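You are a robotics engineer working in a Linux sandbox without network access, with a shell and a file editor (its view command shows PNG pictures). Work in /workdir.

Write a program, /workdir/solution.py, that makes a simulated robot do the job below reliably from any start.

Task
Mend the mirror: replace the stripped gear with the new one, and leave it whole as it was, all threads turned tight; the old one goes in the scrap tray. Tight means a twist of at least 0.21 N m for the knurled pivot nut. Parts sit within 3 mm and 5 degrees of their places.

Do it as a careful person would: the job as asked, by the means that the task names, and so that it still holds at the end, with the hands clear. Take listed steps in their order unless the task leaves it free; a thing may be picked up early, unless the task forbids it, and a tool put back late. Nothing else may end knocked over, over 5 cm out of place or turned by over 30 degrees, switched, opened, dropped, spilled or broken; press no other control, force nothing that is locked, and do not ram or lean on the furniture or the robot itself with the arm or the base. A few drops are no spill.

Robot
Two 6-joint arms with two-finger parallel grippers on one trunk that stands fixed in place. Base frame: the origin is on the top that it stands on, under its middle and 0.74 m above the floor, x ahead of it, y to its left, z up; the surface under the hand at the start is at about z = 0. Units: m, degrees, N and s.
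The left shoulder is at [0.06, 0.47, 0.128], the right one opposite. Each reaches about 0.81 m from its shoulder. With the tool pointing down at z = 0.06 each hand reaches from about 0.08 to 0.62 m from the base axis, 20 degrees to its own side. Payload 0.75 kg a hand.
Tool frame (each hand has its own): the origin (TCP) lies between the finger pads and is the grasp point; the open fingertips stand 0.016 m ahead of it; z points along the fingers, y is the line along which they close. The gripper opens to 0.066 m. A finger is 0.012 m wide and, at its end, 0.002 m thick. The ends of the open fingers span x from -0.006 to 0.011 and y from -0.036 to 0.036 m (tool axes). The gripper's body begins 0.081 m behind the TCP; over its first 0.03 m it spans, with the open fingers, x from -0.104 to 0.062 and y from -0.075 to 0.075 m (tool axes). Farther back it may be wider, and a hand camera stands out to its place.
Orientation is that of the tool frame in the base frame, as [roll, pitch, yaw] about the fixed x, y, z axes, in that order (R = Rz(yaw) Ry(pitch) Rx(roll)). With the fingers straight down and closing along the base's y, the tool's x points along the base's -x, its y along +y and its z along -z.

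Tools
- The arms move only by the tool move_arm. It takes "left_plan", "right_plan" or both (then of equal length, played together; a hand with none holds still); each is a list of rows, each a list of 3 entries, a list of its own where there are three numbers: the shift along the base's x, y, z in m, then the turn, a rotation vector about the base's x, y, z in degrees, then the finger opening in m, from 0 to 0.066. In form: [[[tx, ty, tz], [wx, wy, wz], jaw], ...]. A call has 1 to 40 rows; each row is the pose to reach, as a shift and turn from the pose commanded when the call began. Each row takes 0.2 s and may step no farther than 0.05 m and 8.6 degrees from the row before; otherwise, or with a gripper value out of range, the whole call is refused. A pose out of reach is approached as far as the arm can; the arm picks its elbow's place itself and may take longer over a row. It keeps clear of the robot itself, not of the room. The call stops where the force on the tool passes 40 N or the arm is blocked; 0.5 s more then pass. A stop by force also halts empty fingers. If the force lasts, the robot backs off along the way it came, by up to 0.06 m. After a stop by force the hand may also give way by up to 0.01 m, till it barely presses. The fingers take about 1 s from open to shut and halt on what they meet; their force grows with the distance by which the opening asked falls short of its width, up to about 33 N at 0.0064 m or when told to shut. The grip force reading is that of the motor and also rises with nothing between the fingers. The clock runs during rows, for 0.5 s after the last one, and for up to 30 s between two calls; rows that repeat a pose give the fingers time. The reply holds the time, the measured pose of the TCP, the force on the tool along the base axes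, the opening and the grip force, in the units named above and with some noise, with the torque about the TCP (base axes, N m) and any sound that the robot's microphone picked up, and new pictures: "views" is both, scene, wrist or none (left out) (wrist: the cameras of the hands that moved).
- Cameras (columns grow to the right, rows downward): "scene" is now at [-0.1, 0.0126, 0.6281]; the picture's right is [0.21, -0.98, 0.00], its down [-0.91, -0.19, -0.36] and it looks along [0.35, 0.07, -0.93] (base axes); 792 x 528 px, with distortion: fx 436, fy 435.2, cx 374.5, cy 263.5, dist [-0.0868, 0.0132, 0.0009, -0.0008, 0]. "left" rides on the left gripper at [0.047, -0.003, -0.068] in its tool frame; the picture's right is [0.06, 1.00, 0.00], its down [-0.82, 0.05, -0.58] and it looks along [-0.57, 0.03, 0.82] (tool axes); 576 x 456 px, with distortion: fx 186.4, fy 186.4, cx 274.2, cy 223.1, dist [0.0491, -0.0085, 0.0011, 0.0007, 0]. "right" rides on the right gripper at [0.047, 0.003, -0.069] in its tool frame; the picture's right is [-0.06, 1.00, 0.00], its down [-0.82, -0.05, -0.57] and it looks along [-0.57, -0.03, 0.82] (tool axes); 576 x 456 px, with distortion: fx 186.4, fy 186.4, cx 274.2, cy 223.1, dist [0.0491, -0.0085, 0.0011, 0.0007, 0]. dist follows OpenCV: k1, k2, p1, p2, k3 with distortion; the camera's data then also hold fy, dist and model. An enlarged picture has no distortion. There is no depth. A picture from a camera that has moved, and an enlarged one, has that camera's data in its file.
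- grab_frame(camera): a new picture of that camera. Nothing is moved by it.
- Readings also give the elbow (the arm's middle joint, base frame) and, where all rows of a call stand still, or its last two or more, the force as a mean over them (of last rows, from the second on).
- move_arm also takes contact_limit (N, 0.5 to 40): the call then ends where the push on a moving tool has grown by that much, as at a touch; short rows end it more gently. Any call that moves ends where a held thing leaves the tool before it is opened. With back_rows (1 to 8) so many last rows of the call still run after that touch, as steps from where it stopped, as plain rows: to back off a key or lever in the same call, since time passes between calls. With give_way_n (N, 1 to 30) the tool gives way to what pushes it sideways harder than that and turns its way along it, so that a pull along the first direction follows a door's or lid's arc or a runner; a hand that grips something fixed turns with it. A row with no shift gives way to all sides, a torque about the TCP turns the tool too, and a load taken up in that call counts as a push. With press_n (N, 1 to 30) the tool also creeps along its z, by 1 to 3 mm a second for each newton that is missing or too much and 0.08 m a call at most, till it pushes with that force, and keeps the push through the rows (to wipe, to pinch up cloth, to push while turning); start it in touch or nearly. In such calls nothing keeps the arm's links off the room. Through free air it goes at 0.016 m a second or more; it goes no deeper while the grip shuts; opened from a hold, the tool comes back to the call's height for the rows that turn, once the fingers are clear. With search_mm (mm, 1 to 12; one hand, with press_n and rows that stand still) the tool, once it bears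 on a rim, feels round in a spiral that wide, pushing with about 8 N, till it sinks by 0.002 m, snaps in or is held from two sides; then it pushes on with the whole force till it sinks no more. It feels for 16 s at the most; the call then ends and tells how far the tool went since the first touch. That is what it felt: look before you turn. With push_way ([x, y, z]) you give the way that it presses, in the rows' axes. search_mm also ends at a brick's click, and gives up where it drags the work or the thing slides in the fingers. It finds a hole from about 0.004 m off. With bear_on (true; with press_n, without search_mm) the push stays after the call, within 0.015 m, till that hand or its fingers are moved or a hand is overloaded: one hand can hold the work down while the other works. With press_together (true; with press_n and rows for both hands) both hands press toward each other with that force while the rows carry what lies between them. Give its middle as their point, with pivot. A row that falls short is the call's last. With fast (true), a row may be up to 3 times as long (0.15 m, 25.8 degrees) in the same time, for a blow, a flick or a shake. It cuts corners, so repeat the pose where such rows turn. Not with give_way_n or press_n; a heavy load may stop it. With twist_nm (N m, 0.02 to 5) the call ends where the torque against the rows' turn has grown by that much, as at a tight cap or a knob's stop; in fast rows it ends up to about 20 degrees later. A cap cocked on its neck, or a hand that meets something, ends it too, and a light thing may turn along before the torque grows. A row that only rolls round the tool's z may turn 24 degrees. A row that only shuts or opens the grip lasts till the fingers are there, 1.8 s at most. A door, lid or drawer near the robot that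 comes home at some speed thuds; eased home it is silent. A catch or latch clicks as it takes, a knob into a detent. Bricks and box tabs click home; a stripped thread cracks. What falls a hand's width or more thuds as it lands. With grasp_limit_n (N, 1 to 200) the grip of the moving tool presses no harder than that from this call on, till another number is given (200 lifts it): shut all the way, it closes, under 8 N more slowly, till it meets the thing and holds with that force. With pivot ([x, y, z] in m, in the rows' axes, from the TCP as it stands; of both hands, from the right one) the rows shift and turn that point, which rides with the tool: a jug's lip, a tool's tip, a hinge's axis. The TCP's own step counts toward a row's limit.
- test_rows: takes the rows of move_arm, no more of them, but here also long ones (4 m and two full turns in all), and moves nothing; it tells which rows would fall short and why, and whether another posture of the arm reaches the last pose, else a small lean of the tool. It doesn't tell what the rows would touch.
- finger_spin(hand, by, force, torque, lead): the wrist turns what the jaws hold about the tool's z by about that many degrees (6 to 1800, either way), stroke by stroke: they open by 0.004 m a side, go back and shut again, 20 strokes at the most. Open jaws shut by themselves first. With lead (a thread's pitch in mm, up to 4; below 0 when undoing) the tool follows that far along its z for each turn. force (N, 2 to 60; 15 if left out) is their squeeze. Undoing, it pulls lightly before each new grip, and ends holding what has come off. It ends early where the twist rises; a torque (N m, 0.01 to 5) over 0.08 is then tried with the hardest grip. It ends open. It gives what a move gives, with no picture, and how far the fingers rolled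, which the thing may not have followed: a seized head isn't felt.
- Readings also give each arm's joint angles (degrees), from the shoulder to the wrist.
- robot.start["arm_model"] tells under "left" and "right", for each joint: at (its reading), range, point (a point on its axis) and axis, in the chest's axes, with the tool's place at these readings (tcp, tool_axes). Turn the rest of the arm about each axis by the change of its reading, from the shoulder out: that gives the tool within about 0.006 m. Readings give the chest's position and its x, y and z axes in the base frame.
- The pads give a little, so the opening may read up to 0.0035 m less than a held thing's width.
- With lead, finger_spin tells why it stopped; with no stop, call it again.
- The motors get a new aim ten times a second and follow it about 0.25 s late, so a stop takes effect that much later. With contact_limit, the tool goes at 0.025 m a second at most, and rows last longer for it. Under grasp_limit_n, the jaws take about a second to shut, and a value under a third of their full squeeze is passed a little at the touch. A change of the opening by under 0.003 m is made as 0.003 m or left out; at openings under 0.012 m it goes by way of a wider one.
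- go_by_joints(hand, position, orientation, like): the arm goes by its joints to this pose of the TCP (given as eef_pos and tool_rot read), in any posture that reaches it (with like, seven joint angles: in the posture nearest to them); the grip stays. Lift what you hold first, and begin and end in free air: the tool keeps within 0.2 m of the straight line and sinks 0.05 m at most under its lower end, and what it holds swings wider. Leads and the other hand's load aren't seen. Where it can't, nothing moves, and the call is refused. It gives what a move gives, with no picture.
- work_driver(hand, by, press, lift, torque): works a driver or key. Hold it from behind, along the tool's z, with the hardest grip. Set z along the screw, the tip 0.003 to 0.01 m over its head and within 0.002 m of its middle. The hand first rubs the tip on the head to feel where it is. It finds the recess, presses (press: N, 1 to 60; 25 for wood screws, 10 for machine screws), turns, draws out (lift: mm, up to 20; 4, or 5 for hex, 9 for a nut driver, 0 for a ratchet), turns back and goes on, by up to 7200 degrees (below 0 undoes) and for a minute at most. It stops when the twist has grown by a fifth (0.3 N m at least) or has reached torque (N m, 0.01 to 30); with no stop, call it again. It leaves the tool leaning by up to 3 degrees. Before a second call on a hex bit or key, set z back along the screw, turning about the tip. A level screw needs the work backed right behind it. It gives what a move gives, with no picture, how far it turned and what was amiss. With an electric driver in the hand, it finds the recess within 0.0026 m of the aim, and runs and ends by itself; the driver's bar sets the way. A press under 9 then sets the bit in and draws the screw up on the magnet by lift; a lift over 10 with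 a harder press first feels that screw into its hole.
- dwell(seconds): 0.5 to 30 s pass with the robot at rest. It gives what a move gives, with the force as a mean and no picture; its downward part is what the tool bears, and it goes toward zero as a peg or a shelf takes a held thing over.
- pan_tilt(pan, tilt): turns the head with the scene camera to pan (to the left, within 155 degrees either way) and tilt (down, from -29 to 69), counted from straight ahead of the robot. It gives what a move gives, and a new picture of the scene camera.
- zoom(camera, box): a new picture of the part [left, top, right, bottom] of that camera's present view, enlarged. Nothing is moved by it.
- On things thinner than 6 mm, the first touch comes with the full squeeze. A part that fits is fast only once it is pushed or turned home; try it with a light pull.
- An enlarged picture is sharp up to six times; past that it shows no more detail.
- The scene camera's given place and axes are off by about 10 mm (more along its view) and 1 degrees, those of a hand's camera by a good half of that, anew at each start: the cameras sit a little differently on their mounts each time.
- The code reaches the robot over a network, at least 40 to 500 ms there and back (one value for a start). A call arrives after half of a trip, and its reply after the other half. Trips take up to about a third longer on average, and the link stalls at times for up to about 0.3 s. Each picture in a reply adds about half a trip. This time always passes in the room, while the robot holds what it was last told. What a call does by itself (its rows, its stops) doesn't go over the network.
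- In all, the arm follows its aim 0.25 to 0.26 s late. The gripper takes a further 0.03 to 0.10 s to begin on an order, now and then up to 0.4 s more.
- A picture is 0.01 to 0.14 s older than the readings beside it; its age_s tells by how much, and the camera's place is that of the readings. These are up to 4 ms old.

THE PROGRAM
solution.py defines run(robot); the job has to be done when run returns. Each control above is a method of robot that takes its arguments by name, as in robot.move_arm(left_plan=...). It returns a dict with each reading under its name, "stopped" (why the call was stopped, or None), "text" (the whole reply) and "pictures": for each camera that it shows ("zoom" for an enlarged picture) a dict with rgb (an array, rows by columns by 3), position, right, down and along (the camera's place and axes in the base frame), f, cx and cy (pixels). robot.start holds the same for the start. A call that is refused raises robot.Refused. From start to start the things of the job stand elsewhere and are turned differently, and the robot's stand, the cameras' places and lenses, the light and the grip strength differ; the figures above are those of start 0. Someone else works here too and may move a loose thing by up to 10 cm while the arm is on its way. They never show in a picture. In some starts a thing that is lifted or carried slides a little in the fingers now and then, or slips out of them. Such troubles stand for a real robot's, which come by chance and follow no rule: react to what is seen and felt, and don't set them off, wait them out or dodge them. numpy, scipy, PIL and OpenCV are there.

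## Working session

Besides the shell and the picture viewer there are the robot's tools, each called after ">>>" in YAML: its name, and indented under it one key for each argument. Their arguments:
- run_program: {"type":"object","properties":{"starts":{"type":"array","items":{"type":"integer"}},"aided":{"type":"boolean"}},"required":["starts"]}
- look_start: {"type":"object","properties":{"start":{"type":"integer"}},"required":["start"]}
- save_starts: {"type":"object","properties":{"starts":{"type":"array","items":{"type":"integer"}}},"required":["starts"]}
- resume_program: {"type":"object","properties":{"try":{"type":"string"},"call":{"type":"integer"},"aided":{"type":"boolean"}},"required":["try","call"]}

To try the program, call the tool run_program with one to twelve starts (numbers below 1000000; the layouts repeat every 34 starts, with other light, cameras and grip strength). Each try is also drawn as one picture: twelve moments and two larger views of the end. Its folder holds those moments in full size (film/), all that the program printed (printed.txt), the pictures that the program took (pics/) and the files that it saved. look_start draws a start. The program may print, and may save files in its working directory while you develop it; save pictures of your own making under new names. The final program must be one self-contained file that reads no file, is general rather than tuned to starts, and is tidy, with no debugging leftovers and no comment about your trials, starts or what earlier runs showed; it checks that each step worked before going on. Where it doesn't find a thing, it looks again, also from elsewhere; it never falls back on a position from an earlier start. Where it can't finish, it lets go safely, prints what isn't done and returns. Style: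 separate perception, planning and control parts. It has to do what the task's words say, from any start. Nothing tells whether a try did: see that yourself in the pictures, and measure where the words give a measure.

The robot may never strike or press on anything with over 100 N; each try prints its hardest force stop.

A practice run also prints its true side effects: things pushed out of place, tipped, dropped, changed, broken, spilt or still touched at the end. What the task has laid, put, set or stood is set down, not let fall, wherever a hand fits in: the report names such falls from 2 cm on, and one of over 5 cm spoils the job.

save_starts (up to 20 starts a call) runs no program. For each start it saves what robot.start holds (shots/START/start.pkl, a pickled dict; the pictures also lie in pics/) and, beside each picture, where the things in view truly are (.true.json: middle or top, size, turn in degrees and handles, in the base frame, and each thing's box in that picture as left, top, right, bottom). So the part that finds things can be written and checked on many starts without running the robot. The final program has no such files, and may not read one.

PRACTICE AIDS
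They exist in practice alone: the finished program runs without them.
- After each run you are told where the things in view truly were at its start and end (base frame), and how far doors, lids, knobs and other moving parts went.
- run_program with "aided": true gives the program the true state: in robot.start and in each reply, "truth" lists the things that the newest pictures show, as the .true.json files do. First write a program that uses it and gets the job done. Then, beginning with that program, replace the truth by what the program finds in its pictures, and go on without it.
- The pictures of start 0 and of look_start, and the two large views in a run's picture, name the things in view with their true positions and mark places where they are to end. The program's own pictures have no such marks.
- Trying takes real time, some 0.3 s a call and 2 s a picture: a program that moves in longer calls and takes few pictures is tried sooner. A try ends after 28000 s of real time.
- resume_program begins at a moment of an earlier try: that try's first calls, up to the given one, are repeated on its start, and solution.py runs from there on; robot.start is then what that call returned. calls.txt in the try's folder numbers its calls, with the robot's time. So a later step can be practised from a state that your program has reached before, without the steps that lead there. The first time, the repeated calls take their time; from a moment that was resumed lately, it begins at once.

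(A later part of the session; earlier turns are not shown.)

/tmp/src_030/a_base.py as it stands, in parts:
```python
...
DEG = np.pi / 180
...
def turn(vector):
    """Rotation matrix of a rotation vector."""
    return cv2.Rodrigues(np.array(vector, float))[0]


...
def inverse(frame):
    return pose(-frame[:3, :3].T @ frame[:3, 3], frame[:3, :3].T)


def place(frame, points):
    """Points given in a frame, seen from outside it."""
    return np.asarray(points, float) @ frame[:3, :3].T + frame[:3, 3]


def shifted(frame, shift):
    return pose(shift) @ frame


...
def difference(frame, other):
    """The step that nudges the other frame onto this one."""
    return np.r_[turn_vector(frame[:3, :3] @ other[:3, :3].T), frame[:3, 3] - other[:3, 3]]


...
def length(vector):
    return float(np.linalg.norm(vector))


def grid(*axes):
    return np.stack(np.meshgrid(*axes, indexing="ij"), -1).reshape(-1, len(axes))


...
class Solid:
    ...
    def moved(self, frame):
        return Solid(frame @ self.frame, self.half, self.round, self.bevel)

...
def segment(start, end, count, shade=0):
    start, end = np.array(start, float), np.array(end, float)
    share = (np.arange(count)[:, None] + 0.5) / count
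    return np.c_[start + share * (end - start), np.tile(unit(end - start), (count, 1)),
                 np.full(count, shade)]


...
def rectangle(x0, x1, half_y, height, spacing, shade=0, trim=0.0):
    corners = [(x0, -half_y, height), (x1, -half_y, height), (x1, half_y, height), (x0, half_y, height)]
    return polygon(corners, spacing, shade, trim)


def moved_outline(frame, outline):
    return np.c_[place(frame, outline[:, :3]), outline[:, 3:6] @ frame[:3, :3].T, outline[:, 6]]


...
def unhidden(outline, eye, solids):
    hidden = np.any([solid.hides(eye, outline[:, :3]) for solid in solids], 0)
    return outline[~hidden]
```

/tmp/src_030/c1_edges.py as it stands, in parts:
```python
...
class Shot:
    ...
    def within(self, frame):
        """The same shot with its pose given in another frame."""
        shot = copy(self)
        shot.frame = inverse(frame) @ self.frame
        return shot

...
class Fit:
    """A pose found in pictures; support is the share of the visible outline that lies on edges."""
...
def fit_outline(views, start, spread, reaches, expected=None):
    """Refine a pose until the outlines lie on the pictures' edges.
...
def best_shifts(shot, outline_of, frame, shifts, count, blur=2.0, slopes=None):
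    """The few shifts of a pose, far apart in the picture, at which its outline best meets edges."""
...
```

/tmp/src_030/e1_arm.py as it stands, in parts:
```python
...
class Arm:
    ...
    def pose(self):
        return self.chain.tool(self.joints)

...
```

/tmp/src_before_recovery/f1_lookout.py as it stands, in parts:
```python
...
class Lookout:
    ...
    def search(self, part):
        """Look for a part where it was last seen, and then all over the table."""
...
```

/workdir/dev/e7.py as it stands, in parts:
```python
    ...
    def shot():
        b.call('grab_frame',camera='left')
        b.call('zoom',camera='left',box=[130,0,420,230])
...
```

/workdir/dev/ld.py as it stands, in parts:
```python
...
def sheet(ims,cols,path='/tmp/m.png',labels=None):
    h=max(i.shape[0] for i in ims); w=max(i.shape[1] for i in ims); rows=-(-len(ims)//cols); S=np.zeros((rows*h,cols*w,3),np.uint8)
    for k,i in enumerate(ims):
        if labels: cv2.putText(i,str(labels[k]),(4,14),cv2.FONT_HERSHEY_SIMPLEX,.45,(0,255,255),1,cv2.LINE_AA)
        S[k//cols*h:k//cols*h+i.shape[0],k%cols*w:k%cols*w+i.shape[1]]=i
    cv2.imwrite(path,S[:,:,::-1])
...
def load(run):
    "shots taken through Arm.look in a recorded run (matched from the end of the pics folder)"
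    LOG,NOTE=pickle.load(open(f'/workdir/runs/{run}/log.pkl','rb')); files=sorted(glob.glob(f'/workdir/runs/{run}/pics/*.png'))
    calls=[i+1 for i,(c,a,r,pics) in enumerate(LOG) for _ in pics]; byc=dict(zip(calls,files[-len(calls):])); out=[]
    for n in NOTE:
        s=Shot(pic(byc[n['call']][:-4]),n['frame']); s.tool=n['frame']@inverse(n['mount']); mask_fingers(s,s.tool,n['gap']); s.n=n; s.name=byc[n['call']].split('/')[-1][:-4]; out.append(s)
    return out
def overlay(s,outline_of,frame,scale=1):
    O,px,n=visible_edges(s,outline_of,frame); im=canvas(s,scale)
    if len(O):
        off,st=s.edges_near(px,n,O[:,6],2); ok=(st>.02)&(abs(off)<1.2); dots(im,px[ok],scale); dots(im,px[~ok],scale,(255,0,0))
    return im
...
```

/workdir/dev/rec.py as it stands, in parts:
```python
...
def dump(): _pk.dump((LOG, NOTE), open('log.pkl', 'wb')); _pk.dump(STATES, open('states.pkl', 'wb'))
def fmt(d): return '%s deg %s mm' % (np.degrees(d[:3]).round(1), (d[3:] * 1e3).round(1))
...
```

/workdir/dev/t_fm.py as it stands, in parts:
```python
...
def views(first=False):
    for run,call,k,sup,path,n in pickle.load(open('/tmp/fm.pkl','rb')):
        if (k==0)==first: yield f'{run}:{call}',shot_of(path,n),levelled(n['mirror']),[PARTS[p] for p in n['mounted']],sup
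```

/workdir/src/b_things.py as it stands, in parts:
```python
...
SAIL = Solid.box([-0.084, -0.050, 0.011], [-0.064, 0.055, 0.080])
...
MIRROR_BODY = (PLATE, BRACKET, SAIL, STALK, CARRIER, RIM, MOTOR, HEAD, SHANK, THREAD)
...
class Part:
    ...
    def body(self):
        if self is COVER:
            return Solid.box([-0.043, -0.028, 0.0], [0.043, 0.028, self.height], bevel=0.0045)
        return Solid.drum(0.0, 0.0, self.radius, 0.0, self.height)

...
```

View /tmp/m.png

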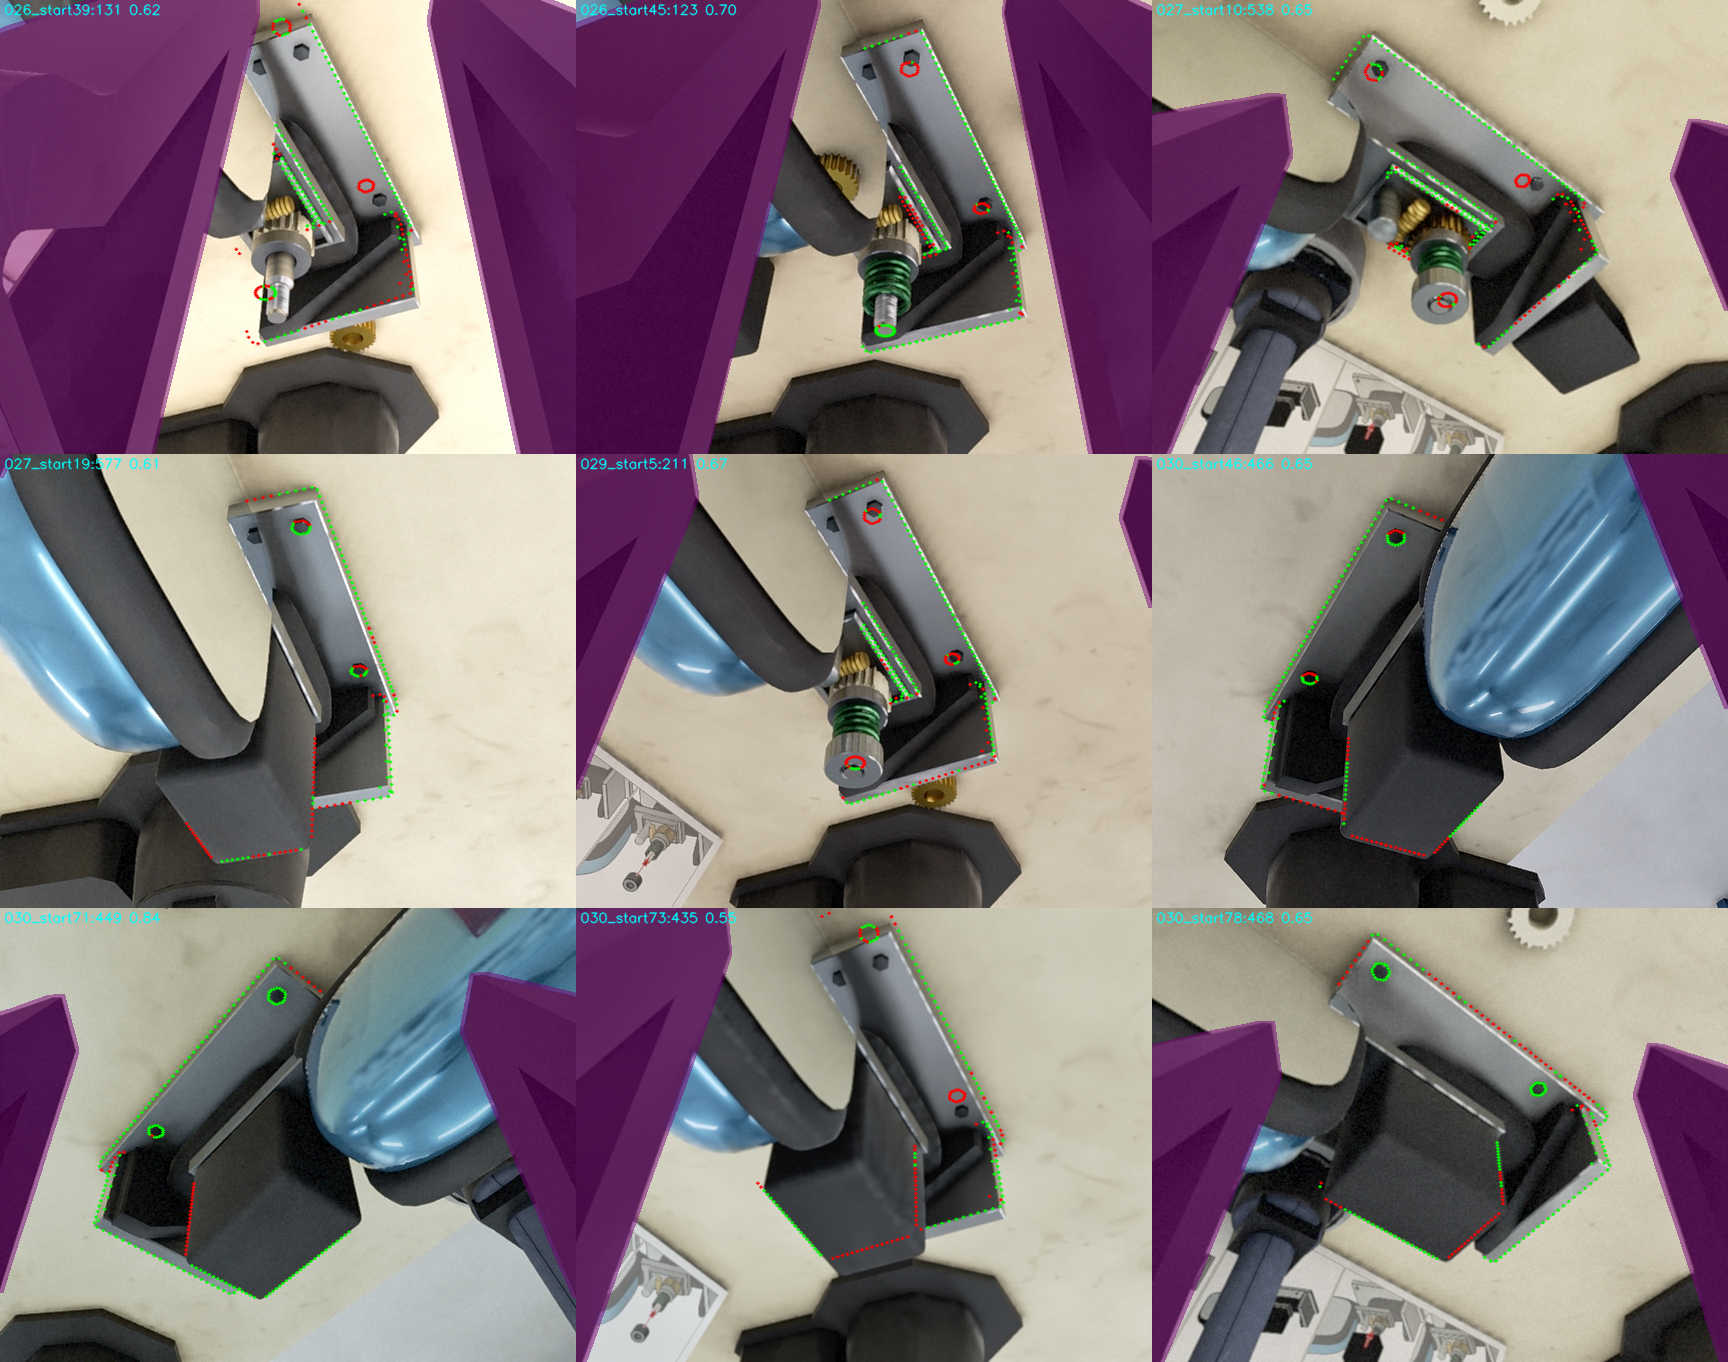

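```bash
cd /workdir && cat > /tmp/t3.py <<'EOF'
exec(open('/workdir/dev/t_fm.py').read())
B={**pickle.load(open('/tmp/fm_best0.pkl','rb')),**pickle.load(open('/tmp/fm_best1.pkl','rb'))}
def search2(shot, outline_of, guesses, within, spread, blur=2.5, count=6):
    step = max(within[0] / 40, 0.8 * blur * length(shot.eye - guesses[0][:3, 3]) / shot.focal[0])
    across = np.arange(-within[0], within[0] + step / 2, step)
    shifts, slopes = grid(across, across, np.unique([-within[1], 0, within[1]])), shot.slopes(blur)
    starts = [start for guess in guesses for start in best_shifts(shot, outline_of, guess, shifts, 1, blur, slopes)]
    starts.sort(key=lambda start: -start[0])
    fits = [fit_outline([(shot, outline_of)], start, spread, (10, 7, 5, 3, 2, 2)) for _, start in starts[:count]]
    return fits
def fm2(shot, guess, mounted):
    oo=partial(mirror_outline, mounted=mounted)
    a=np.arange(-6,7,3)*DEG
    guesses=[pose(shot.eye, turn(v)) @ shifted(guess,-shot.eye) for v in grid(a,a,a)]
    return search2(shot,oo,guesses,(0.016,0.012),[.03]*3+[.015]*3,count=16)
part=int(sys.argv[1]); res={}
for i,(name,s,known,mounted,sup) in enumerate(views()):
    if i%2!=part: continue
    t=time.time(); fs=fm2(s,known,mounted); t1=time.time()-t
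    k=int(np.argmax([f.merit for f in fs])); f=fs[k]
    res[name]=(f.frame,f.support,f.frame,f.support)
    # camera error implied
    cam=known@inverse(f.frame)@s.frame
    print(name,'old %.2f best %.2f new %.2f (#%d) %.1fs'%(B[name][1],B[name][3],f.support,k,t1),'vs best %.1f'%(1e3*length((f.frame-B[name][2])[:3,3])),'cam',fmt(difference(cam,s.frame)),flush=True)
pickle.dump(res,open(f'/tmp/fm_new{part}.pkl','wb'))
EOF
(OMP_NUM_THREADS=1 python3 /tmp/t3.py 0 > /tmp/o0.txt &  OMP_NUM_THREADS=1 python3 /tmp/t3.py 1 > /tmp/o1.txt; wait); cat /tmp/o0.txt /tmp/o1.txt | sort
```

```text
025_start13:440 old 0.82 best 0.82 new 0.83 (#13) 5.7s vs best 0.1 cam [ 3.09 -2.67 -2.41] deg [-16.7   9.    0.1] mm
025_start15:477 old 0.78 best 0.78 new 0.78 (#0) 6.9s vs best 0.1 cam [-1.26  0.44  0.26] deg [ 6.3  4.8 -3.1] mm
025_start1:471 old 0.80 best 0.81 new 0.80 (#1) 6.0s vs best 0.0 cam [ 0.61  0.01 -4.22] deg [2.2 3.3 0.9] mm
025_start2:524 old 0.78 best 0.79 new 0.78 (#1) 6.7s vs best 0.0 cam [1.79 0.5  1.01] deg [-1.4  5.7  1.1] mm
025_start3:468 old 0.83 best 0.83 new 0.83 (#2) 5.6s vs best 0.1 cam [-0.52 -0.21  3.3 ] deg [1.7 4.5 0.3] mm
025_start4:455 old 0.78 best 0.80 new 0.78 (#2) 5.6s vs best 4.1 cam [2.7  1.3  0.93] deg [-10.5   6.2  -1. ] mm
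025_start5:468 old 0.81 best 0.81 new 0.81 (#15) 5.5s vs best 0.0 cam [-1.72  0.12  3.21] deg [-2.3  0.6  1.8] mm
025_start6:596 old 0.74 best 0.79 new 0.76 (#2) 5.6s vs best 0.0 cam [-1.78  1.74  0.7 ] deg [ -2.  -13.    2.9] mm
025_start7:488 old 0.81 best 0.81 new 0.81 (#0) 5.6s vs best 0.2 cam [-1.94 -1.61 -0.04] deg [7.5 6.9 2.5] mm
025_start9:493 old 0.75 best 0.75 new 0.74 (#5) 5.5s vs best 0.1 cam [ 1.1  -2.03  1.68] deg [-18.6  12.2   0.8] mm
026_start34:146 old 0.91 best 0.91 new 0.90 (#0) 6.4s vs best 0.1 cam [ 3.39  0.69 -3.6 ] deg [ 3.7  5.8 -3.4] mm
026_start36:125 old 0.94 best 0.94 new 0.93 (#0) 8.1s vs best 0.2 cam [1.47 0.08 0.39] deg [-3.6  4.2  1.4] mm
026_start39:131 old 0.61 best 0.62 new 0.64 (#9) 6.4s vs best 21.9 cam [-3.14 -2.16  2.83] deg [-11.    6.1  10. ] mm
026_start40:150 old 0.75 best 0.79 new 0.74 (#0) 6.0s vs best 4.2 cam [-2.11  2.06  0.07] deg [  4.  -15.4   0.5] mm
026_start45:123 old 0.69 best 0.70 new 0.82 (#0) 6.4s vs best 11.5 cam [0.14 1.51 0.86] deg [-0.  -7.2  7.6] mm
026_start46:206 old 0.69 best 0.72 new 0.70 (#0) 6.5s vs best 33.5 cam [0.35 0.24 3.05] deg [15.9 -8.   9.7] mm
026_start50:135 old 0.85 best 0.85 new 0.86 (#0) 6.5s vs best 0.1 cam [-0.96 -0.34 -1.07] deg [ 2.3 -3.6 -5.7] mm
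026_start51:149 old 0.72 best 0.72 new 0.75 (#2) 6.3s vs best 10.7 cam [ 0.7   1.56 -1.66] deg [ 3.6 -5.2 -0.2] mm
026_start53:149 old 0.60 best 0.65 new 0.63 (#0) 5.7s vs best 5.0 cam [ 0.69 -0.5   2.17] deg [15.6 -4.7 19.6] mm
027_start10:538 old 0.62 best 0.65 new 0.61 (#4) 6.3s vs best 0.1 cam [-6.81 -2.27 -1.59] deg [-8.1 23.6  9.3] mm
027_start11:165 old 0.84 best 0.84 new 0.83 (#0) 6.1s vs best 0.0 cam [-1.22  1.41  0.28] deg [-0.4 -4.8 -4.6] mm
027_start12:615 old 0.63 best 0.63 new 0.62 (#6) 5.0s vs best 5.8 cam [-0.48 -0.09  3.19] deg [8.6 4.  3.2] mm
027_start14:641 old 0.80 best 0.80 new 0.80 (#3) 5.0s vs best 0.0 cam [-0.08  0.57 -2.57] deg [-3.5 -5.1  0.1] mm
027_start16:508 old 0.70 best 0.70 new 0.69 (#1) 5.1s vs best 0.0 cam [ 0.25 -0.62 -1.9 ] deg [ 6.6 -7.8  2.8] mm
027_start17:490 old 0.77 best 0.77 new 0.65 (#2) 5.1s vs best 11.5 cam [ 0.3   0.33 -1.85] deg [ 1.6 -5.4  1.4] mm
027_start19:577 old 0.58 best 0.61 new 0.58 (#1) 5.1s vs best 5.1 cam [-2.41 -0.41  3.76] deg [  5.    9.7 -11.5] mm
027_start37:561 old 0.82 best 0.83 new 0.83 (#6) 5.3s vs best 0.0 cam [-0.56 -0.23  3.77] deg [2.5 7.  0.3] mm
028_start35:481 old 0.84 best 0.84 new 0.84 (#3) 5.3s vs best 0.0 cam [ 0.62  0.12 -4.34] deg [-3.7  2.6  1. ] mm
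028_start36:502 old 0.82 best 0.82 new 0.81 (#4) 6.3s vs best 0.1 cam [1.55 0.41 0.56] deg [-2.6  4.   2.8] mm
028_start38:468 old 0.83 best 0.83 new 0.84 (#15) 5.4s vs best 0.1 cam [2.43 1.42 0.95] deg [-5.5  3.2 -0.7] mm
028_start39:479 old 0.72 best 0.72 new 0.62 (#14) 5.2s vs best 14.8 cam [-1.82 -0.79  4.28] deg [-14.8  -2.4   3.2] mm
028_start41:486 old 0.68 best 0.83 new 0.83 (#2) 5.4s vs best 0.0 cam [-1.95 -1.37  0.1 ] deg [6.8 5.3 2. ] mm
028_start43:508 old 0.78 best 0.78 new 0.78 (#6) 5.3s vs best 0.0 cam [ 1.   -1.85  2.79] deg [-7.5 15.   1.4] mm
028_start44:512 old 0.77 best 0.77 new 0.76 (#3) 5.5s vs best 0.1 cam [-1.85  1.47 -2.99] deg [11.  -7.3  3.7] mm
028_start47:463 old 0.85 best 0.85 new 0.84 (#3) 5.4s vs best 0.1 cam [ 2.94 -2.65 -1.41] deg [-10.   11.3   0. ] mm
028_start49:484 old 0.80 best 0.80 new 0.80 (#1) 6.5s vs best 0.0 cam [-1.41  0.52  0.47] deg [ 4.6  7.6 -1.2] mm
028_start86:472 old 0.78 best 0.78 new 0.78 (#0) 5.3s vs best 0.1 cam [ 0.94 -2.62 -1.22] deg [-7.4  5.4  2.9] mm
029_start10:203 old 0.79 best 0.79 new 0.79 (#0) 6.8s vs best 0.2 cam [-3.17  1.73 -2.56] deg [10.2 -0.2 -1.7] mm
029_start3:62 old 0.86 best 0.86 new 0.85 (#0) 6.1s vs best 0.2 cam [-0.12  0.15  3.62] deg [ 7.6  4.5 -4. ] mm
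029_start5:211 old 0.63 best 0.67 new 0.72 (#0) 6.1s vs best 11.0 cam [0.4  2.98 2.61] deg [ 20.5 -10.   14.9] mm
030_start40:526 old 0.78 best 0.78 new 0.77 (#9) 5.2s vs best 0.2 cam [-2.64  0.37  0.14] deg [-0.1 -5.9  7.5] mm
030_start46:466 old 0.65 best 0.65 new 0.63 (#6) 5.2s vs best 1.5 cam [-0.56 -0.04  3.58] deg [12.8  6.1  3.3] mm
030_start68:456 old 0.82 best 0.82 new 0.82 (#6) 5.3s vs best 0.0 cam [ 3.06  0.23 -3.72] deg [-2.   7.8  0.6] mm
030_start69:477 old 0.82 best 0.82 new 0.82 (#5) 5.3s vs best 0.1 cam [ 0.72  0.07 -3.86] deg [-4.1  3.8  2. ] mm
030_start70:512 old 0.81 best 0.81 new 0.82 (#4) 6.4s vs best 0.0 cam [1.59 0.34 1.67] deg [4.9 7.1 3.1] mm
030_start71:449 old 0.84 best 0.84 new 0.84 (#2) 5.3s vs best 0.1 cam [-0.56 -0.26  2.99] deg [-1.8  2.8  0.9] mm
030_start72:474 old 0.81 best 0.81 new 0.81 (#4) 5.3s vs best 0.1 cam [2.59 1.28 1.4 ] deg [-2.9  7.4  0.4] mm
030_start73:435 old 0.55 best 0.55 new 0.56 (#8) 5.0s vs best 26.4 cam [-0.57 -1.32  2.61] deg [-8.1 -7.7 13.9] mm
030_start75:466 old 0.69 best 0.81 new 0.81 (#0) 5.3s vs best 0.1 cam [-2.01 -1.48  0.14] deg [5.3 6.9 3.3] mm
030_start76:471 old 0.78 best 0.78 new 0.79 (#3) 5.4s vs best 0.0 cam [ 0.31  3.28 -2.31] deg [  2.8 -10.7   1.9] mm
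030_start77:189 old 0.87 best 0.87 new 0.87 (#0) 6.6s vs best 0.2 cam [ 1.57 -1.44  2.31] deg [-11.9  10.   -2.4] mm
030_start78:468 old 0.61 best 0.65 new 0.65 (#0) 5.6s vs best 0.1 cam [-1.68  1.55 -2.56] deg [ 7.4 -8.4  4.3] mm
```

```bash
cd /workdir && cat > /tmp/t2.py <<'EOF'
exec(open('/workdir/dev/t_fm.py').read())
B={**pickle.load(open('/tmp/fm_new0.pkl','rb')),**pickle.load(open('/tmp/fm_new1.pkl','rb'))}
want=sys.argv[1:]; ims=[];L=[]
for name,s,known,mounted,sup in views():
    if name.split(':')[0] in want:
        ims.append(overlay(s,partial(mirror_outline,mounted=mounted),B[name][2],1.5)); L.append('%s %.2f'%(name,B[name][3]))
sheet(ims,2,labels=L)
EOF
python3 /tmp/t2.py 030_start73 026_start39 026_start45 029_start5
```

```text
(no output)
```

View /tmp/m.png

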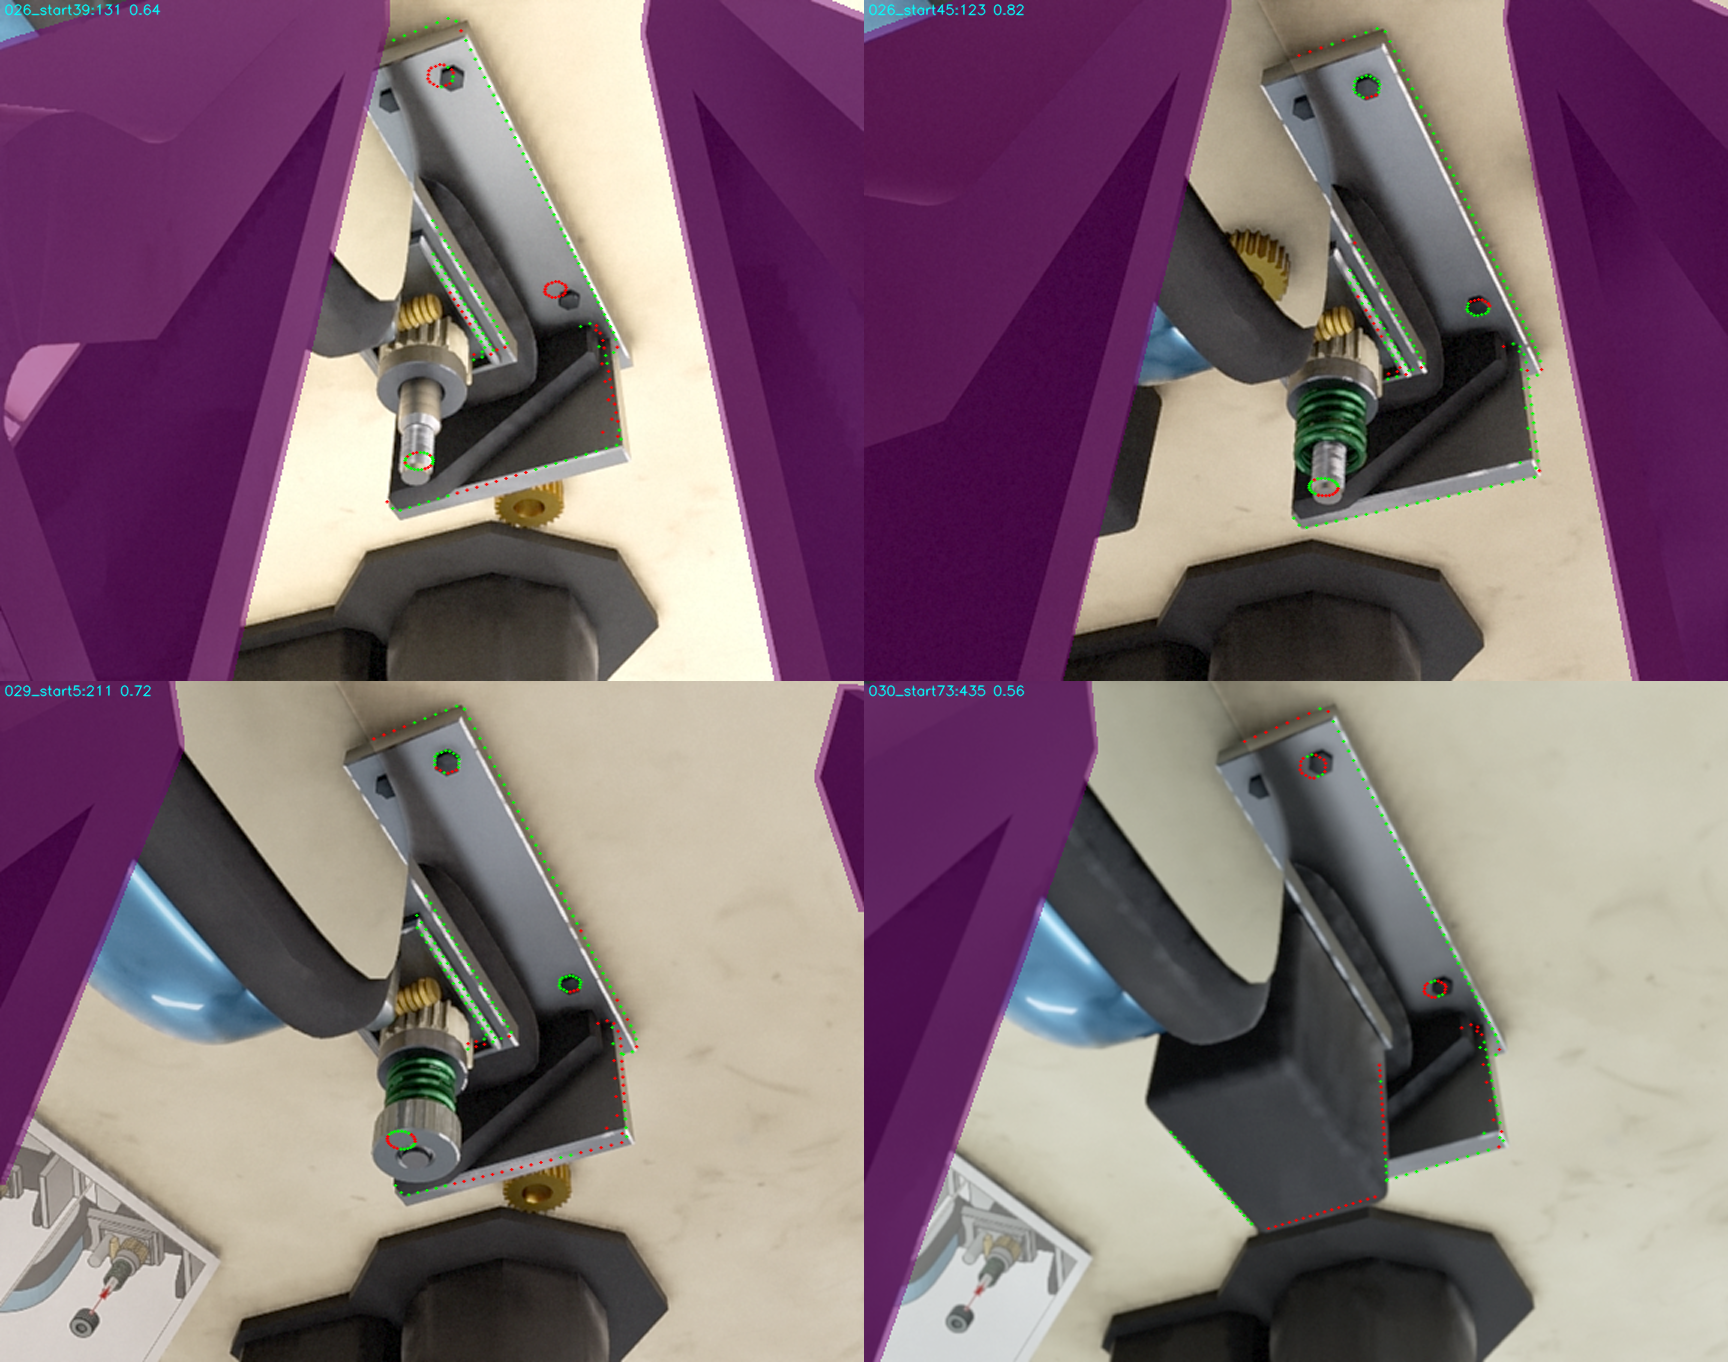

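```bash
cd /workdir && cat > /tmp/t3.py <<'EOF'
exec(open('/workdir/dev/t_fm.py').read())
B={**pickle.load(open('/tmp/fm_best0.pkl','rb')),**pickle.load(open('/tmp/fm_best1.pkl','rb'))}
_mo=mirror_outline
def mirror_outline(eye,mounted):
    o=_mo(eye,mounted)
    solids=[s for s in MIRROR_BODY if s is not SAIL]+[p.body.moved(p.mounted) for p in mounted]
    corners=[(-0.084,-0.058,0.02),(-0.084,-0.058,0.078),(-0.084,0.058,0.078),(-0.084,0.058,0.02)]
    ex=[segment(a,b,round(length(np.subtract(a,b))/.004),SH) for a,b in zip(corners,corners[1:])]
    ex.append(rectangle(-0.109,0.0993,0.061,0.011,0.005,1))
    return np.vstack([o,unhidden(np.vstack(ex),eye,solids)])
SH=int(sys.argv[2])
def fm2(shot, guess, mounted):
    F=pose(shot.eye); M=inverse(F)@guess
    oo=lambda eye: moved_outline(M,mirror_outline(place(inverse(M),eye),mounted))
    a=np.arange(-6,7,3)*DEG
    guesses=[pose(shot.eye, turn(v)) for v in grid(a,a,a)]
    spread=np.array([2.5*DEG]*3+[.008,.008,.003])
    across=np.arange(-.016,.0161,.0016); shifts=grid(across,across,[0.]); slopes=shot.slopes(2.5)
    starts=sorted([st for g in guesses for st in best_shifts(shot,oo,g,shifts,1,2.5,slopes)],key=lambda s:-s[0])
    fits=[fit_outline([(shot,oo)],st,spread*SP,(10,7,5,3,2,2),F) for _,st in starts[:12]]
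    return [(Fit(f.frame@M,f.support,f.seen),length(difference(f.frame,F)/spread)**2) for f in fits]
SP=float(sys.argv[3])
part=int(sys.argv[1]); res={}
for i,(name,s,known,mounted,sup) in enumerate(views()):
    if i%2!=part: continue
    t=time.time(); fs=fm2(s,known,mounted); t1=time.time()-t
    k=int(np.argmax([f.merit-.003*c for f,c in fs])); f=fs[k][0]
    res[name]=(f.frame,f.support,f.frame,f.support)
    cam=known@inverse(f.frame)@s.frame
    print(name,'old %.2f best %.2f new %.2f (#%d) %.1fs'%(B[name][1],B[name][3],f.support,k,t1),'vs best %.1f'%(1e3*length((f.frame-B[name][2])[:3,3])),'cam',fmt(difference(cam,s.frame)),'chi %.1f'%fs[k][1],flush=True)
pickle.dump(res,open(f'/tmp/fm_new{part}.pkl','wb'))
EOF
cat > /tmp/go.sh <<'EOF'
cd /workdir; f=$1; shift; (OMP_NUM_THREADS=1 python3 $f 0 "$@" > /tmp/o0.txt &  OMP_NUM_THREADS=1 python3 $f 1 "$@" > /tmp/o1.txt; wait); cat /tmp/o0.txt /tmp/o1.txt | sort
EOF
sh /tmp/go.sh /tmp/t3.py -1 0.5 > /tmp/a.txt; sh /tmp/go.sh /tmp/t3.py 1 0.5 > /tmp/b.txt; for f in a b; do awk '{s+=$7} END {print s/NR}' /tmp/$f.txt; done; awk '$12>1.5' /tmp/a.txt; echo; awk '$12>1.5' /tmp/b.txt
```

```text
0.773269
0.651731
025_start13:440 old 0.82 best 0.82 new 0.77 (#11) 2.8s vs best 1.9 cam [ 2.41 -2.17 -2.15] deg [-12.5  12.7   2.5] mm chi 8.0
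025_start4:455 old 0.78 best 0.80 new 0.82 (#2) 2.8s vs best 4.0 cam [2.66 1.38 0.99] deg [-9.5  6.1 -0.6] mm chi 3.7
025_start9:493 old 0.75 best 0.75 new 0.67 (#2) 2.8s vs best 7.1 cam [ 1.22 -0.35  1.77] deg [-7.1  7.   0.9] mm chi 2.4
026_start39:131 old 0.61 best 0.62 new 0.70 (#8) 2.0s vs best 16.9 cam [-2.32  0.58  2.45] deg [ 1.8 -2.3 -2.4] mm chi 2.7
026_start40:150 old 0.75 best 0.79 new 0.59 (#2) 2.0s vs best 10.4 cam [-3.46  1.22 -0.  ] deg [-2.8 -2.3  1.8] mm chi 2.6
026_start45:123 old 0.69 best 0.70 new 0.85 (#1) 2.0s vs best 14.0 cam [-0.98  1.13  1.  ] deg [-3.5 -1.8  0.5] mm chi 0.8
026_start46:206 old 0.69 best 0.72 new 0.77 (#2) 3.0s vs best 50.5 cam [-0.01 -0.57  3.17] deg [ 7.7  2.8 -1.6] mm chi 3.0
026_start50:135 old 0.85 best 0.85 new 0.84 (#1) 2.0s vs best 2.2 cam [-0.59 -0.53 -1.23] deg [ 2.6 -4.7 -1.7] mm chi 1.2
026_start51:149 old 0.72 best 0.72 new 0.59 (#1) 2.0s vs best 11.4 cam [-0.18  0.2  -1.77] deg [-7.4 -0.2 -0.2] mm chi 1.4
026_start53:149 old 0.60 best 0.65 new 0.68 (#1) 2.9s vs best 17.3 cam [-0.41 -1.56  2.32] deg [  6.4 -11.6  -1.5] mm chi 4.3
027_start10:538 old 0.62 best 0.65 new 0.59 (#10) 2.2s vs best 14.4 cam [-2.4   0.66 -2.65] deg [ 3.5 -4.3  1.4] mm chi 2.8
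027_start11:165 old 0.84 best 0.84 new 0.83 (#2) 1.9s vs best 1.6 cam [-1.01  1.2   0.15] deg [-0.4 -5.4 -2. ] mm chi 1.3
027_start12:615 old 0.63 best 0.63 new 0.69 (#4) 2.7s vs best 5.1 cam [-0.13 -0.34  3.09] deg [6.5 2.5 1.2] mm chi 2.5
027_start17:490 old 0.77 best 0.77 new 0.69 (#5) 2.8s vs best 10.9 cam [ 0.19 -0.03 -1.81] deg [ 0.2 -4.6  2.1] mm chi 1.3
028_start39:479 old 0.72 best 0.72 new 0.82 (#4) 2.5s vs best 13.7 cam [-1.94  0.37  2.9 ] deg [-2.3 -3.4  1. ] mm chi 2.3
028_start43:508 old 0.78 best 0.78 new 0.73 (#4) 2.8s vs best 5.9 cam [ 1.17 -0.68  2.84] deg [ 1.  10.3  1.7] mm chi 3.5
028_start47:463 old 0.85 best 0.85 new 0.78 (#5) 2.8s vs best 6.0 cam [ 2.96 -1.49 -1.31] deg [-1.3  7.3  1. ] mm chi 2.9
029_start5:211 old 0.63 best 0.67 new 0.83 (#2) 2.0s vs best 22.1 cam [-1.78  0.58  3.04] deg [ 1.1 -2.1  1.1] mm chi 2.3
030_start40:526 old 0.78 best 0.78 new 0.74 (#0) 2.8s vs best 10.1 cam [-2.67  1.36  0.01] deg [  0.2 -11.9  -0.3] mm chi 3.7
030_start46:466 old 0.65 best 0.65 new 0.69 (#3) 2.6s vs best 3.3 cam [-0.06 -0.5   3.42] deg [9.1 3.9 0.8] mm chi 3.5
030_start73:435 old 0.55 best 0.55 new 0.69 (#1) 2.8s vs best 22.1 cam [-1.63  0.5   2.68] deg [-2.2 -3.9  3.4] mm chi 3.1
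030_start77:189 old 0.87 best 0.87 new 0.78 (#2) 2.1s vs best 6.9 cam [ 1.35 -0.43  2.38] deg [-4.1  6.7  0.5] mm chi 2.2
030_start78:468 old 0.61 best 0.65 new 0.62 (#4) 3.2s vs best 1.7 cam [-2.78  0.64 -1.9 ] deg [ 0.8 -0.5  2.9] mm chi 2.8

025_start13:440 old 0.82 best 0.82 new 0.65 (#8) 3.2s vs best 6.4 cam [ 3.11 -1.36 -2.34] deg [-7.5  4.6  1.2] mm chi 4.1
025_start4:455 old 0.78 best 0.80 new 0.77 (#7) 3.2s vs best 4.0 cam [2.66 1.36 0.99] deg [-9.7  6.2 -0.6] mm chi 3.8
025_start6:596 old 0.74 best 0.79 new 0.39 (#7) 3.1s vs best 3.3 cam [-2.86  1.25 -0.51] deg [ 1.9 -8.3  1.8] mm chi 3.0
025_start9:493 old 0.75 best 0.75 new 0.62 (#0) 3.1s vs best 6.8 cam [ 1.12 -0.41  1.84] deg [-7.3  7.9  1.2] mm chi 2.7
026_start39:131 old 0.61 best 0.62 new 0.47 (#10) 2.4s vs best 17.0 cam [-2.72  1.38  2.87] deg [ 2.7 -2.   0.4] mm chi 3.0
026_start40:150 old 0.75 best 0.79 new 0.50 (#8) 2.3s vs best 13.6 cam [-4.64  2.11  0.58] deg [2.1 1.8 0.8] mm chi 4.5
026_start45:123 old 0.69 best 0.70 new 0.61 (#8) 2.2s vs best 17.5 cam [-1.54  2.12  1.21] deg [ 2.6 -3.6 -0.2] mm chi 1.6
026_start46:206 old 0.69 best 0.72 new 0.76 (#11) 3.5s vs best 51.1 cam [-0.13 -0.79  3.15] deg [ 6.2  3.7 -1. ] mm chi 2.6
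026_start50:135 old 0.85 best 0.85 new 0.70 (#4) 2.1s vs best 2.0 cam [-0.51 -0.38 -1.14] deg [ 3. -5. -2.] mm chi 1.3
026_start51:149 old 0.72 best 0.72 new 0.58 (#1) 2.4s vs best 8.5 cam [-1.05  0.93 -1.21] deg [-3.3  2.1  1.5] mm chi 1.0
026_start53:149 old 0.60 best 0.65 new 0.64 (#4) 3.2s vs best 18.8 cam [-0.01 -1.6   2.33] deg [  5.9 -14.5  -0.2] mm chi 5.1
027_start10:538 old 0.62 best 0.65 new 0.39 (#5) 2.6s vs best 12.5 cam [-3.44 -0.43 -1.89] deg [-0.6  0.3  1.5] mm chi 2.7
027_start11:165 old 0.84 best 0.84 new 0.61 (#2) 2.2s vs best 8.5 cam [-1.35  2.61  0.52] deg [ 7.5 -0.2 -0.7] mm chi 2.3
027_start12:615 old 0.63 best 0.63 new 0.46 (#0) 3.1s vs best 4.2 cam [ 0.43 -0.12  2.73] deg [ 6.5 -1.3 -1.2] mm chi 2.1
027_start17:490 old 0.77 best 0.77 new 0.60 (#6) 3.3s vs best 11.0 cam [ 0.22 -0.06 -1.8 ] deg [-0.1 -4.7  2.2] mm chi 1.4
028_start39:479 old 0.72 best 0.72 new 0.73 (#0) 2.8s vs best 13.7 cam [-1.87  0.33  2.9 ] deg [-2.6 -3.8  1.4] mm chi 2.4
028_start43:508 old 0.78 best 0.78 new 0.64 (#2) 3.4s vs best 5.9 cam [ 1.16 -0.64  2.82] deg [ 1.2 10.3  1.7] mm chi 3.5
028_start44:512 old 0.77 best 0.77 new 0.45 (#0) 3.3s vs best 12.8 cam [-3.83  0.62 -2.04] deg [ 4.8 -4.7  1. ] mm chi 3.8
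028_start47:463 old 0.85 best 0.85 new 0.69 (#4) 3.2s vs best 5.9 cam [ 2.93 -1.5  -1.33] deg [-1.4  7.4  1.1] mm chi 3.0
029_start10:203 old 0.79 best 0.79 new 0.41 (#11) 2.3s vs best 7.6 cam [-4.22 -0.85 -2.21] deg [-0.4  2.7  2.1] mm chi 4.4
029_start3:62 old 0.86 best 0.86 new 0.53 (#11) 2.3s vs best 3.3 cam [-0.26 -1.47  1.99] deg [-5.6  2.1 -0.4] mm chi 1.6
029_start5:211 old 0.63 best 0.67 new 0.49 (#2) 2.2s vs best 23.4 cam [-2.77  1.12  3.47] deg [0.3 0.8 1.2] mm chi 3.5
030_start40:526 old 0.78 best 0.78 new 0.64 (#10) 3.1s vs best 10.0 cam [-2.65  1.33  0.05] deg [ -0.  -11.9  -0.2] mm chi 3.7
030_start46:466 old 0.65 best 0.65 new 0.54 (#2) 3.1s vs best 9.0 cam [ 0.59 -0.8   2.96] deg [ 5.4  4.9 -1.9] mm chi 2.9
030_start73:435 old 0.55 best 0.55 new 0.59 (#0) 3.1s vs best 22.1 cam [-1.55  0.48  2.65] deg [-2.3 -4.3  3.5] mm chi 3.2
030_start78:468 old 0.61 best 0.65 new 0.39 (#5) 3.6s vs best 9.5 cam [-3.87  1.45 -1.5 ] deg [ 6.6 -0.6  1.7] mm chi 4.1
```

```bash
cd /workdir && cat > /tmp/t3.py <<'EOF'
exec(open('/workdir/dev/t_fm.py').read())
_mo=mirror_outline
def mirror_outline(eye,mounted):
    o=_mo(eye,mounted)
    solids=[s for s in MIRROR_BODY if s is not SAIL]+[p.body.moved(p.mounted) for p in mounted]
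    corners=[(-0.084,-0.058,0.02),(-0.084,-0.058,0.078),(-0.084,0.058,0.078),(-0.084,0.058,0.02)]
    ex=[segment(a,b,round(length(np.subtract(a,b))/.004),-1) for a,b in zip(corners,corners[1:])]
    if PL<9: ex.append(rectangle(-0.109,0.0993,0.061,0.011,0.005,PL))
    return np.vstack([o,unhidden(np.vstack(ex),eye,solids)])
PL=int(sys.argv[2])
def fm2(shot, guess, mounted):
    F=pose(shot.eye); M=inverse(F)@guess
    oo=lambda eye: moved_outline(M,mirror_outline(place(inverse(M),eye),mounted))
    a=np.arange(-6,7,3)*DEG
    guesses=[pose(shot.eye, turn(v)) for v in grid(a,a,a)]
    spread=np.array([2.5*DEG]*3+[.008,.008,.003])
    across=np.arange(-.016,.0161,.0016); shifts=grid(across,across,[0.]); slopes=shot.slopes(2.5)
    starts=sorted([st for g in guesses for st in best_shifts(shot,oo,g,shifts,1,2.5,slopes)],key=lambda s:-s[0])
    fits=[fit_outline([(shot,oo)],st,spread*SP,(10,7,5,3,2,2),F) for _,st in starts[:12]]
    return [(Fit(f.frame@M,f.support,f.seen),length(difference(f.frame,F)/spread)**2) for f in fits]
SP=float(sys.argv[3])
part=int(sys.argv[1]); res={}
for i,(name,s,known,mounted,sup) in enumerate(views()):
    if i%2!=part: continue
    t=time.time(); fs=fm2(s,known,mounted); t1=time.time()-t
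    k=int(np.argmax([f.merit-.003*c for f,c in fs])); f=fs[k][0]
    res[name]=(f.frame,f.support,f.frame,f.support)
    cam=known@inverse(f.frame)@s.frame
    print('%02d'%(int(re.search(r'start(\d+)',name)[1])%34),name,'%.2f'%f.support,*difference(cam,s.frame)*np.r_[[1/DEG]*3,[1e3]*3],flush=True)
pickle.dump(res,open(f'/tmp/fm_new{part}.pkl','wb'))
EOF
cat > /tmp/sc.py <<'EOF'
import sys,numpy as np,collections
np.set_printoptions(precision=1,suppress=True,linewidth=200)
g=collections.defaultdict(list)
for l in open(sys.argv[1]):
    w=l.split(); g[w[0]].append((w[1],float(w[2]),np.array(w[3:9],float)))
d=[]
for k,v in g.items():
    m=np.median([x[2] for x in v],0)
    if len(v)>1: d+=[x[2]-m for x in v]
    if len(sys.argv)>2:
        for x in v: print(k,x[0],x[1],x[2])
d=np.array(d); print('support %.3f min %.2f'%(np.mean([x[1] for v in g.values() for x in v]),min(x[1] for v in g.values() for x in v)),'rms',np.sqrt((d**2).mean(0)),'max',abs(d).max(0))
EOF
for a in "1 1" "0 1" "9 1" "1 2" "9 2"; do sh /tmp/go.sh /tmp/t3.py $a > "/tmp/r_$(echo $a|tr ' ' _).txt"; echo $a; python3 /tmp/sc.py "/tmp/r_$(echo $a|tr ' ' _).txt"; done
```

```text
1 1
support 0.786 min 0.57 rms [0.3 0.2 0.3 3.4 1.9 2.1] max [0.9 0.8 0.9 7.  3.8 6.9]
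0 1
support 0.790 min 0.60 rms [0.3 0.2 0.3 3.  1.9 2.1] max [0.9 0.8 0.9 7.6 4.1 6.9]
9 1
support 0.769 min 0.54 rms [0.4 0.3 0.3 3.2 2.1 2.2] max [1.  1.3 1.1 9.8 6.2 6.4]
1 2
support 0.785 min 0.55 rms [0.4 0.4 0.4 4.3 2.4 2.3] max [ 1.1  2.4  0.9 19.   7.7  8.6]
9 2
support 0.773 min 0.56 rms [0.4 0.3 0.3 3.6 2.1 2.5] max [ 1.   1.3  0.8 10.1  4.5  7.7]
```

```bash
cd /workdir && python3 /tmp/sc.py /tmp/r_0_1.txt v
```

```text
00 026_start34:146 0.87 [ 3.3  0.7 -3.5  4.4  5.9 -2.4]
00 030_start68:456 0.83 [ 3.   0.4 -3.7 -0.3  7.2  1.1]
01 025_start1:471 0.83 [ 0.6  0.2 -4.2  3.6  2.6  1.2]
01 028_start35:481 0.81 [ 0.6  0.3 -4.3 -2.5  2.1  1.3]
01 030_start69:477 0.81 [ 0.8 -0.  -3.9 -4.7  3.5  2.1]
02 025_start2:524 0.76 [ 1.8  0.6  1.1 -0.6  5.9  1.1]
02 026_start36:125 0.93 [ 1.4 -0.1  0.5 -4.6  5.1  1.5]
02 028_start36:502 0.81 [ 1.6  0.3  0.6 -3.1  4.   2.6]
02 030_start70:512 0.8 [1.7 0.4 1.7 5.1 7.  2.6]
03 025_start3:468 0.84 [-0.5 -0.4  3.3  0.9  4.2  0.4]
03 027_start37:561 0.83 [-0.5 -0.3  3.7  2.2  6.8  0.3]
03 029_start3:62 0.84 [-0.2  0.   3.7  7.5  5.3 -3. ]
03 030_start71:449 0.85 [-0.6 -0.2  3.  -1.3  2.4  1.1]
04 025_start4:455 0.82 [  2.7   1.2   0.9 -11.1   6.2  -0.9]
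04 028_start38:468 0.82 [ 2.5  1.3  0.9 -6.3  3.  -0.7]
04 030_start72:474 0.83 [ 2.6  1.2  1.4 -3.1  7.2  0.7]
05 025_start5:468 0.87 [-1.8  0.2  3.2 -1.7  1.1  1.7]
05 026_start39:131 0.82 [-2.4  0.8  2.5  2.5 -1.1 -3.4]
05 028_start39:479 0.8 [-1.9  0.3  2.9 -3.2 -3.7  1.5]
05 029_start5:211 0.86 [-2.3  0.4  3.2 -0.8  1.7 -1.4]
05 030_start73:435 0.66 [-1.3  0.4  2.6 -2.2 -5.2  5.4]
06 025_start6:596 0.79 [ -1.9   1.6   0.9  -3.8 -12.3   2.1]
06 026_start40:150 0.6 [ -2.    0.7   1.2  -9.5 -13.6   4. ]
06 030_start40:526 0.78 [ -2.8   1.2   0.5  -3.5 -11.7  -1.9]
07 025_start7:488 0.82 [-1.8 -1.9 -0.3  4.8  6.5  2.2]
07 028_start41:486 0.84 [-2.  -1.4  0.1  6.7  5.4  2.1]
07 030_start75:466 0.77 [-2.  -1.6 -0.1  3.9  6.3  3.1]
08 030_start76:471 0.81 [  0.3   3.3  -2.3   3.  -10.4   1.5]
09 025_start9:493 0.78 [  1.1  -2.    1.8 -18.4  12.2   0.7]
09 028_start43:508 0.8 [ 1.  -1.7  2.8 -6.5 15.2  0.9]
09 030_start77:189 0.82 [  1.4  -1.4   2.4 -10.8  10.   -1.1]
10 027_start10:538 0.68 [-3.2  2.3 -2.7 12.5  0.  -2.2]
10 028_start44:512 0.77 [-2.   1.4 -2.8 10.3 -6.4  3.1]
10 029_start10:203 0.72 [-3.   1.5 -2.8 10.1 -1.5  0.5]
10 030_start78:468 0.64 [-1.7  1.3 -1.9  3.2 -8.   2.5]
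11 026_start45:123 0.86 [-1.2  1.1  1.  -3.7 -0.6 -0.5]
11 027_start11:165 0.84 [-1.2  1.3  0.2 -0.2 -4.2 -3.4]
12 026_start46:206 0.81 [ 0.4 -0.4  3.2  8.8  0.3 -3.9]
12 027_start12:615 0.73 [-0.5 -0.2  3.2  8.4  4.3  3.2]
12 030_start46:466 0.73 [-0.5 -0.2  3.6 12.1  6.1  3.1]
13 025_start13:440 0.78 [  3.1  -2.5  -2.4 -15.1   8.3   0.5]
13 028_start47:463 0.81 [ 2.9 -2.6 -1.4 -9.3 11.   0.2]
14 027_start14:641 0.74 [-0.2  0.5 -2.3 -4.5 -4.1 -0.1]
15 025_start15:477 0.84 [-1.1  0.4  0.3  6.5  4.1 -2.1]
15 028_start49:484 0.8 [-1.3  0.4  0.5  3.9  7.4 -1.2]
16 026_start50:135 0.86 [-0.9 -0.4 -1.2  3.5 -2.9 -3.7]
16 027_start16:508 0.82 [ 0.2 -0.7 -1.9  6.1 -7.9  2.8]
17 026_start51:149 0.7 [ 0.6  1.4 -1.3  1.4 -4.  -0.1]
17 027_start17:490 0.69 [-0.1  1.1 -1.5  4.3 -2.3 -1.9]
18 028_start86:472 0.75 [ 1.  -2.7 -1.3 -8.   5.4  2.7]
19 026_start53:149 0.71 [ -0.6  -1.4   2.3   7.3 -11.   -4. ]
19 027_start19:577 0.71 [ 0.2 -1.4  3.   3.7 -7.   3.6]
support 0.790 min 0.60 rms [0.3 0.2 0.3 3.  1.9 2.1] max [0.9 0.8 0.9 7.6 4.1 6.9]
```

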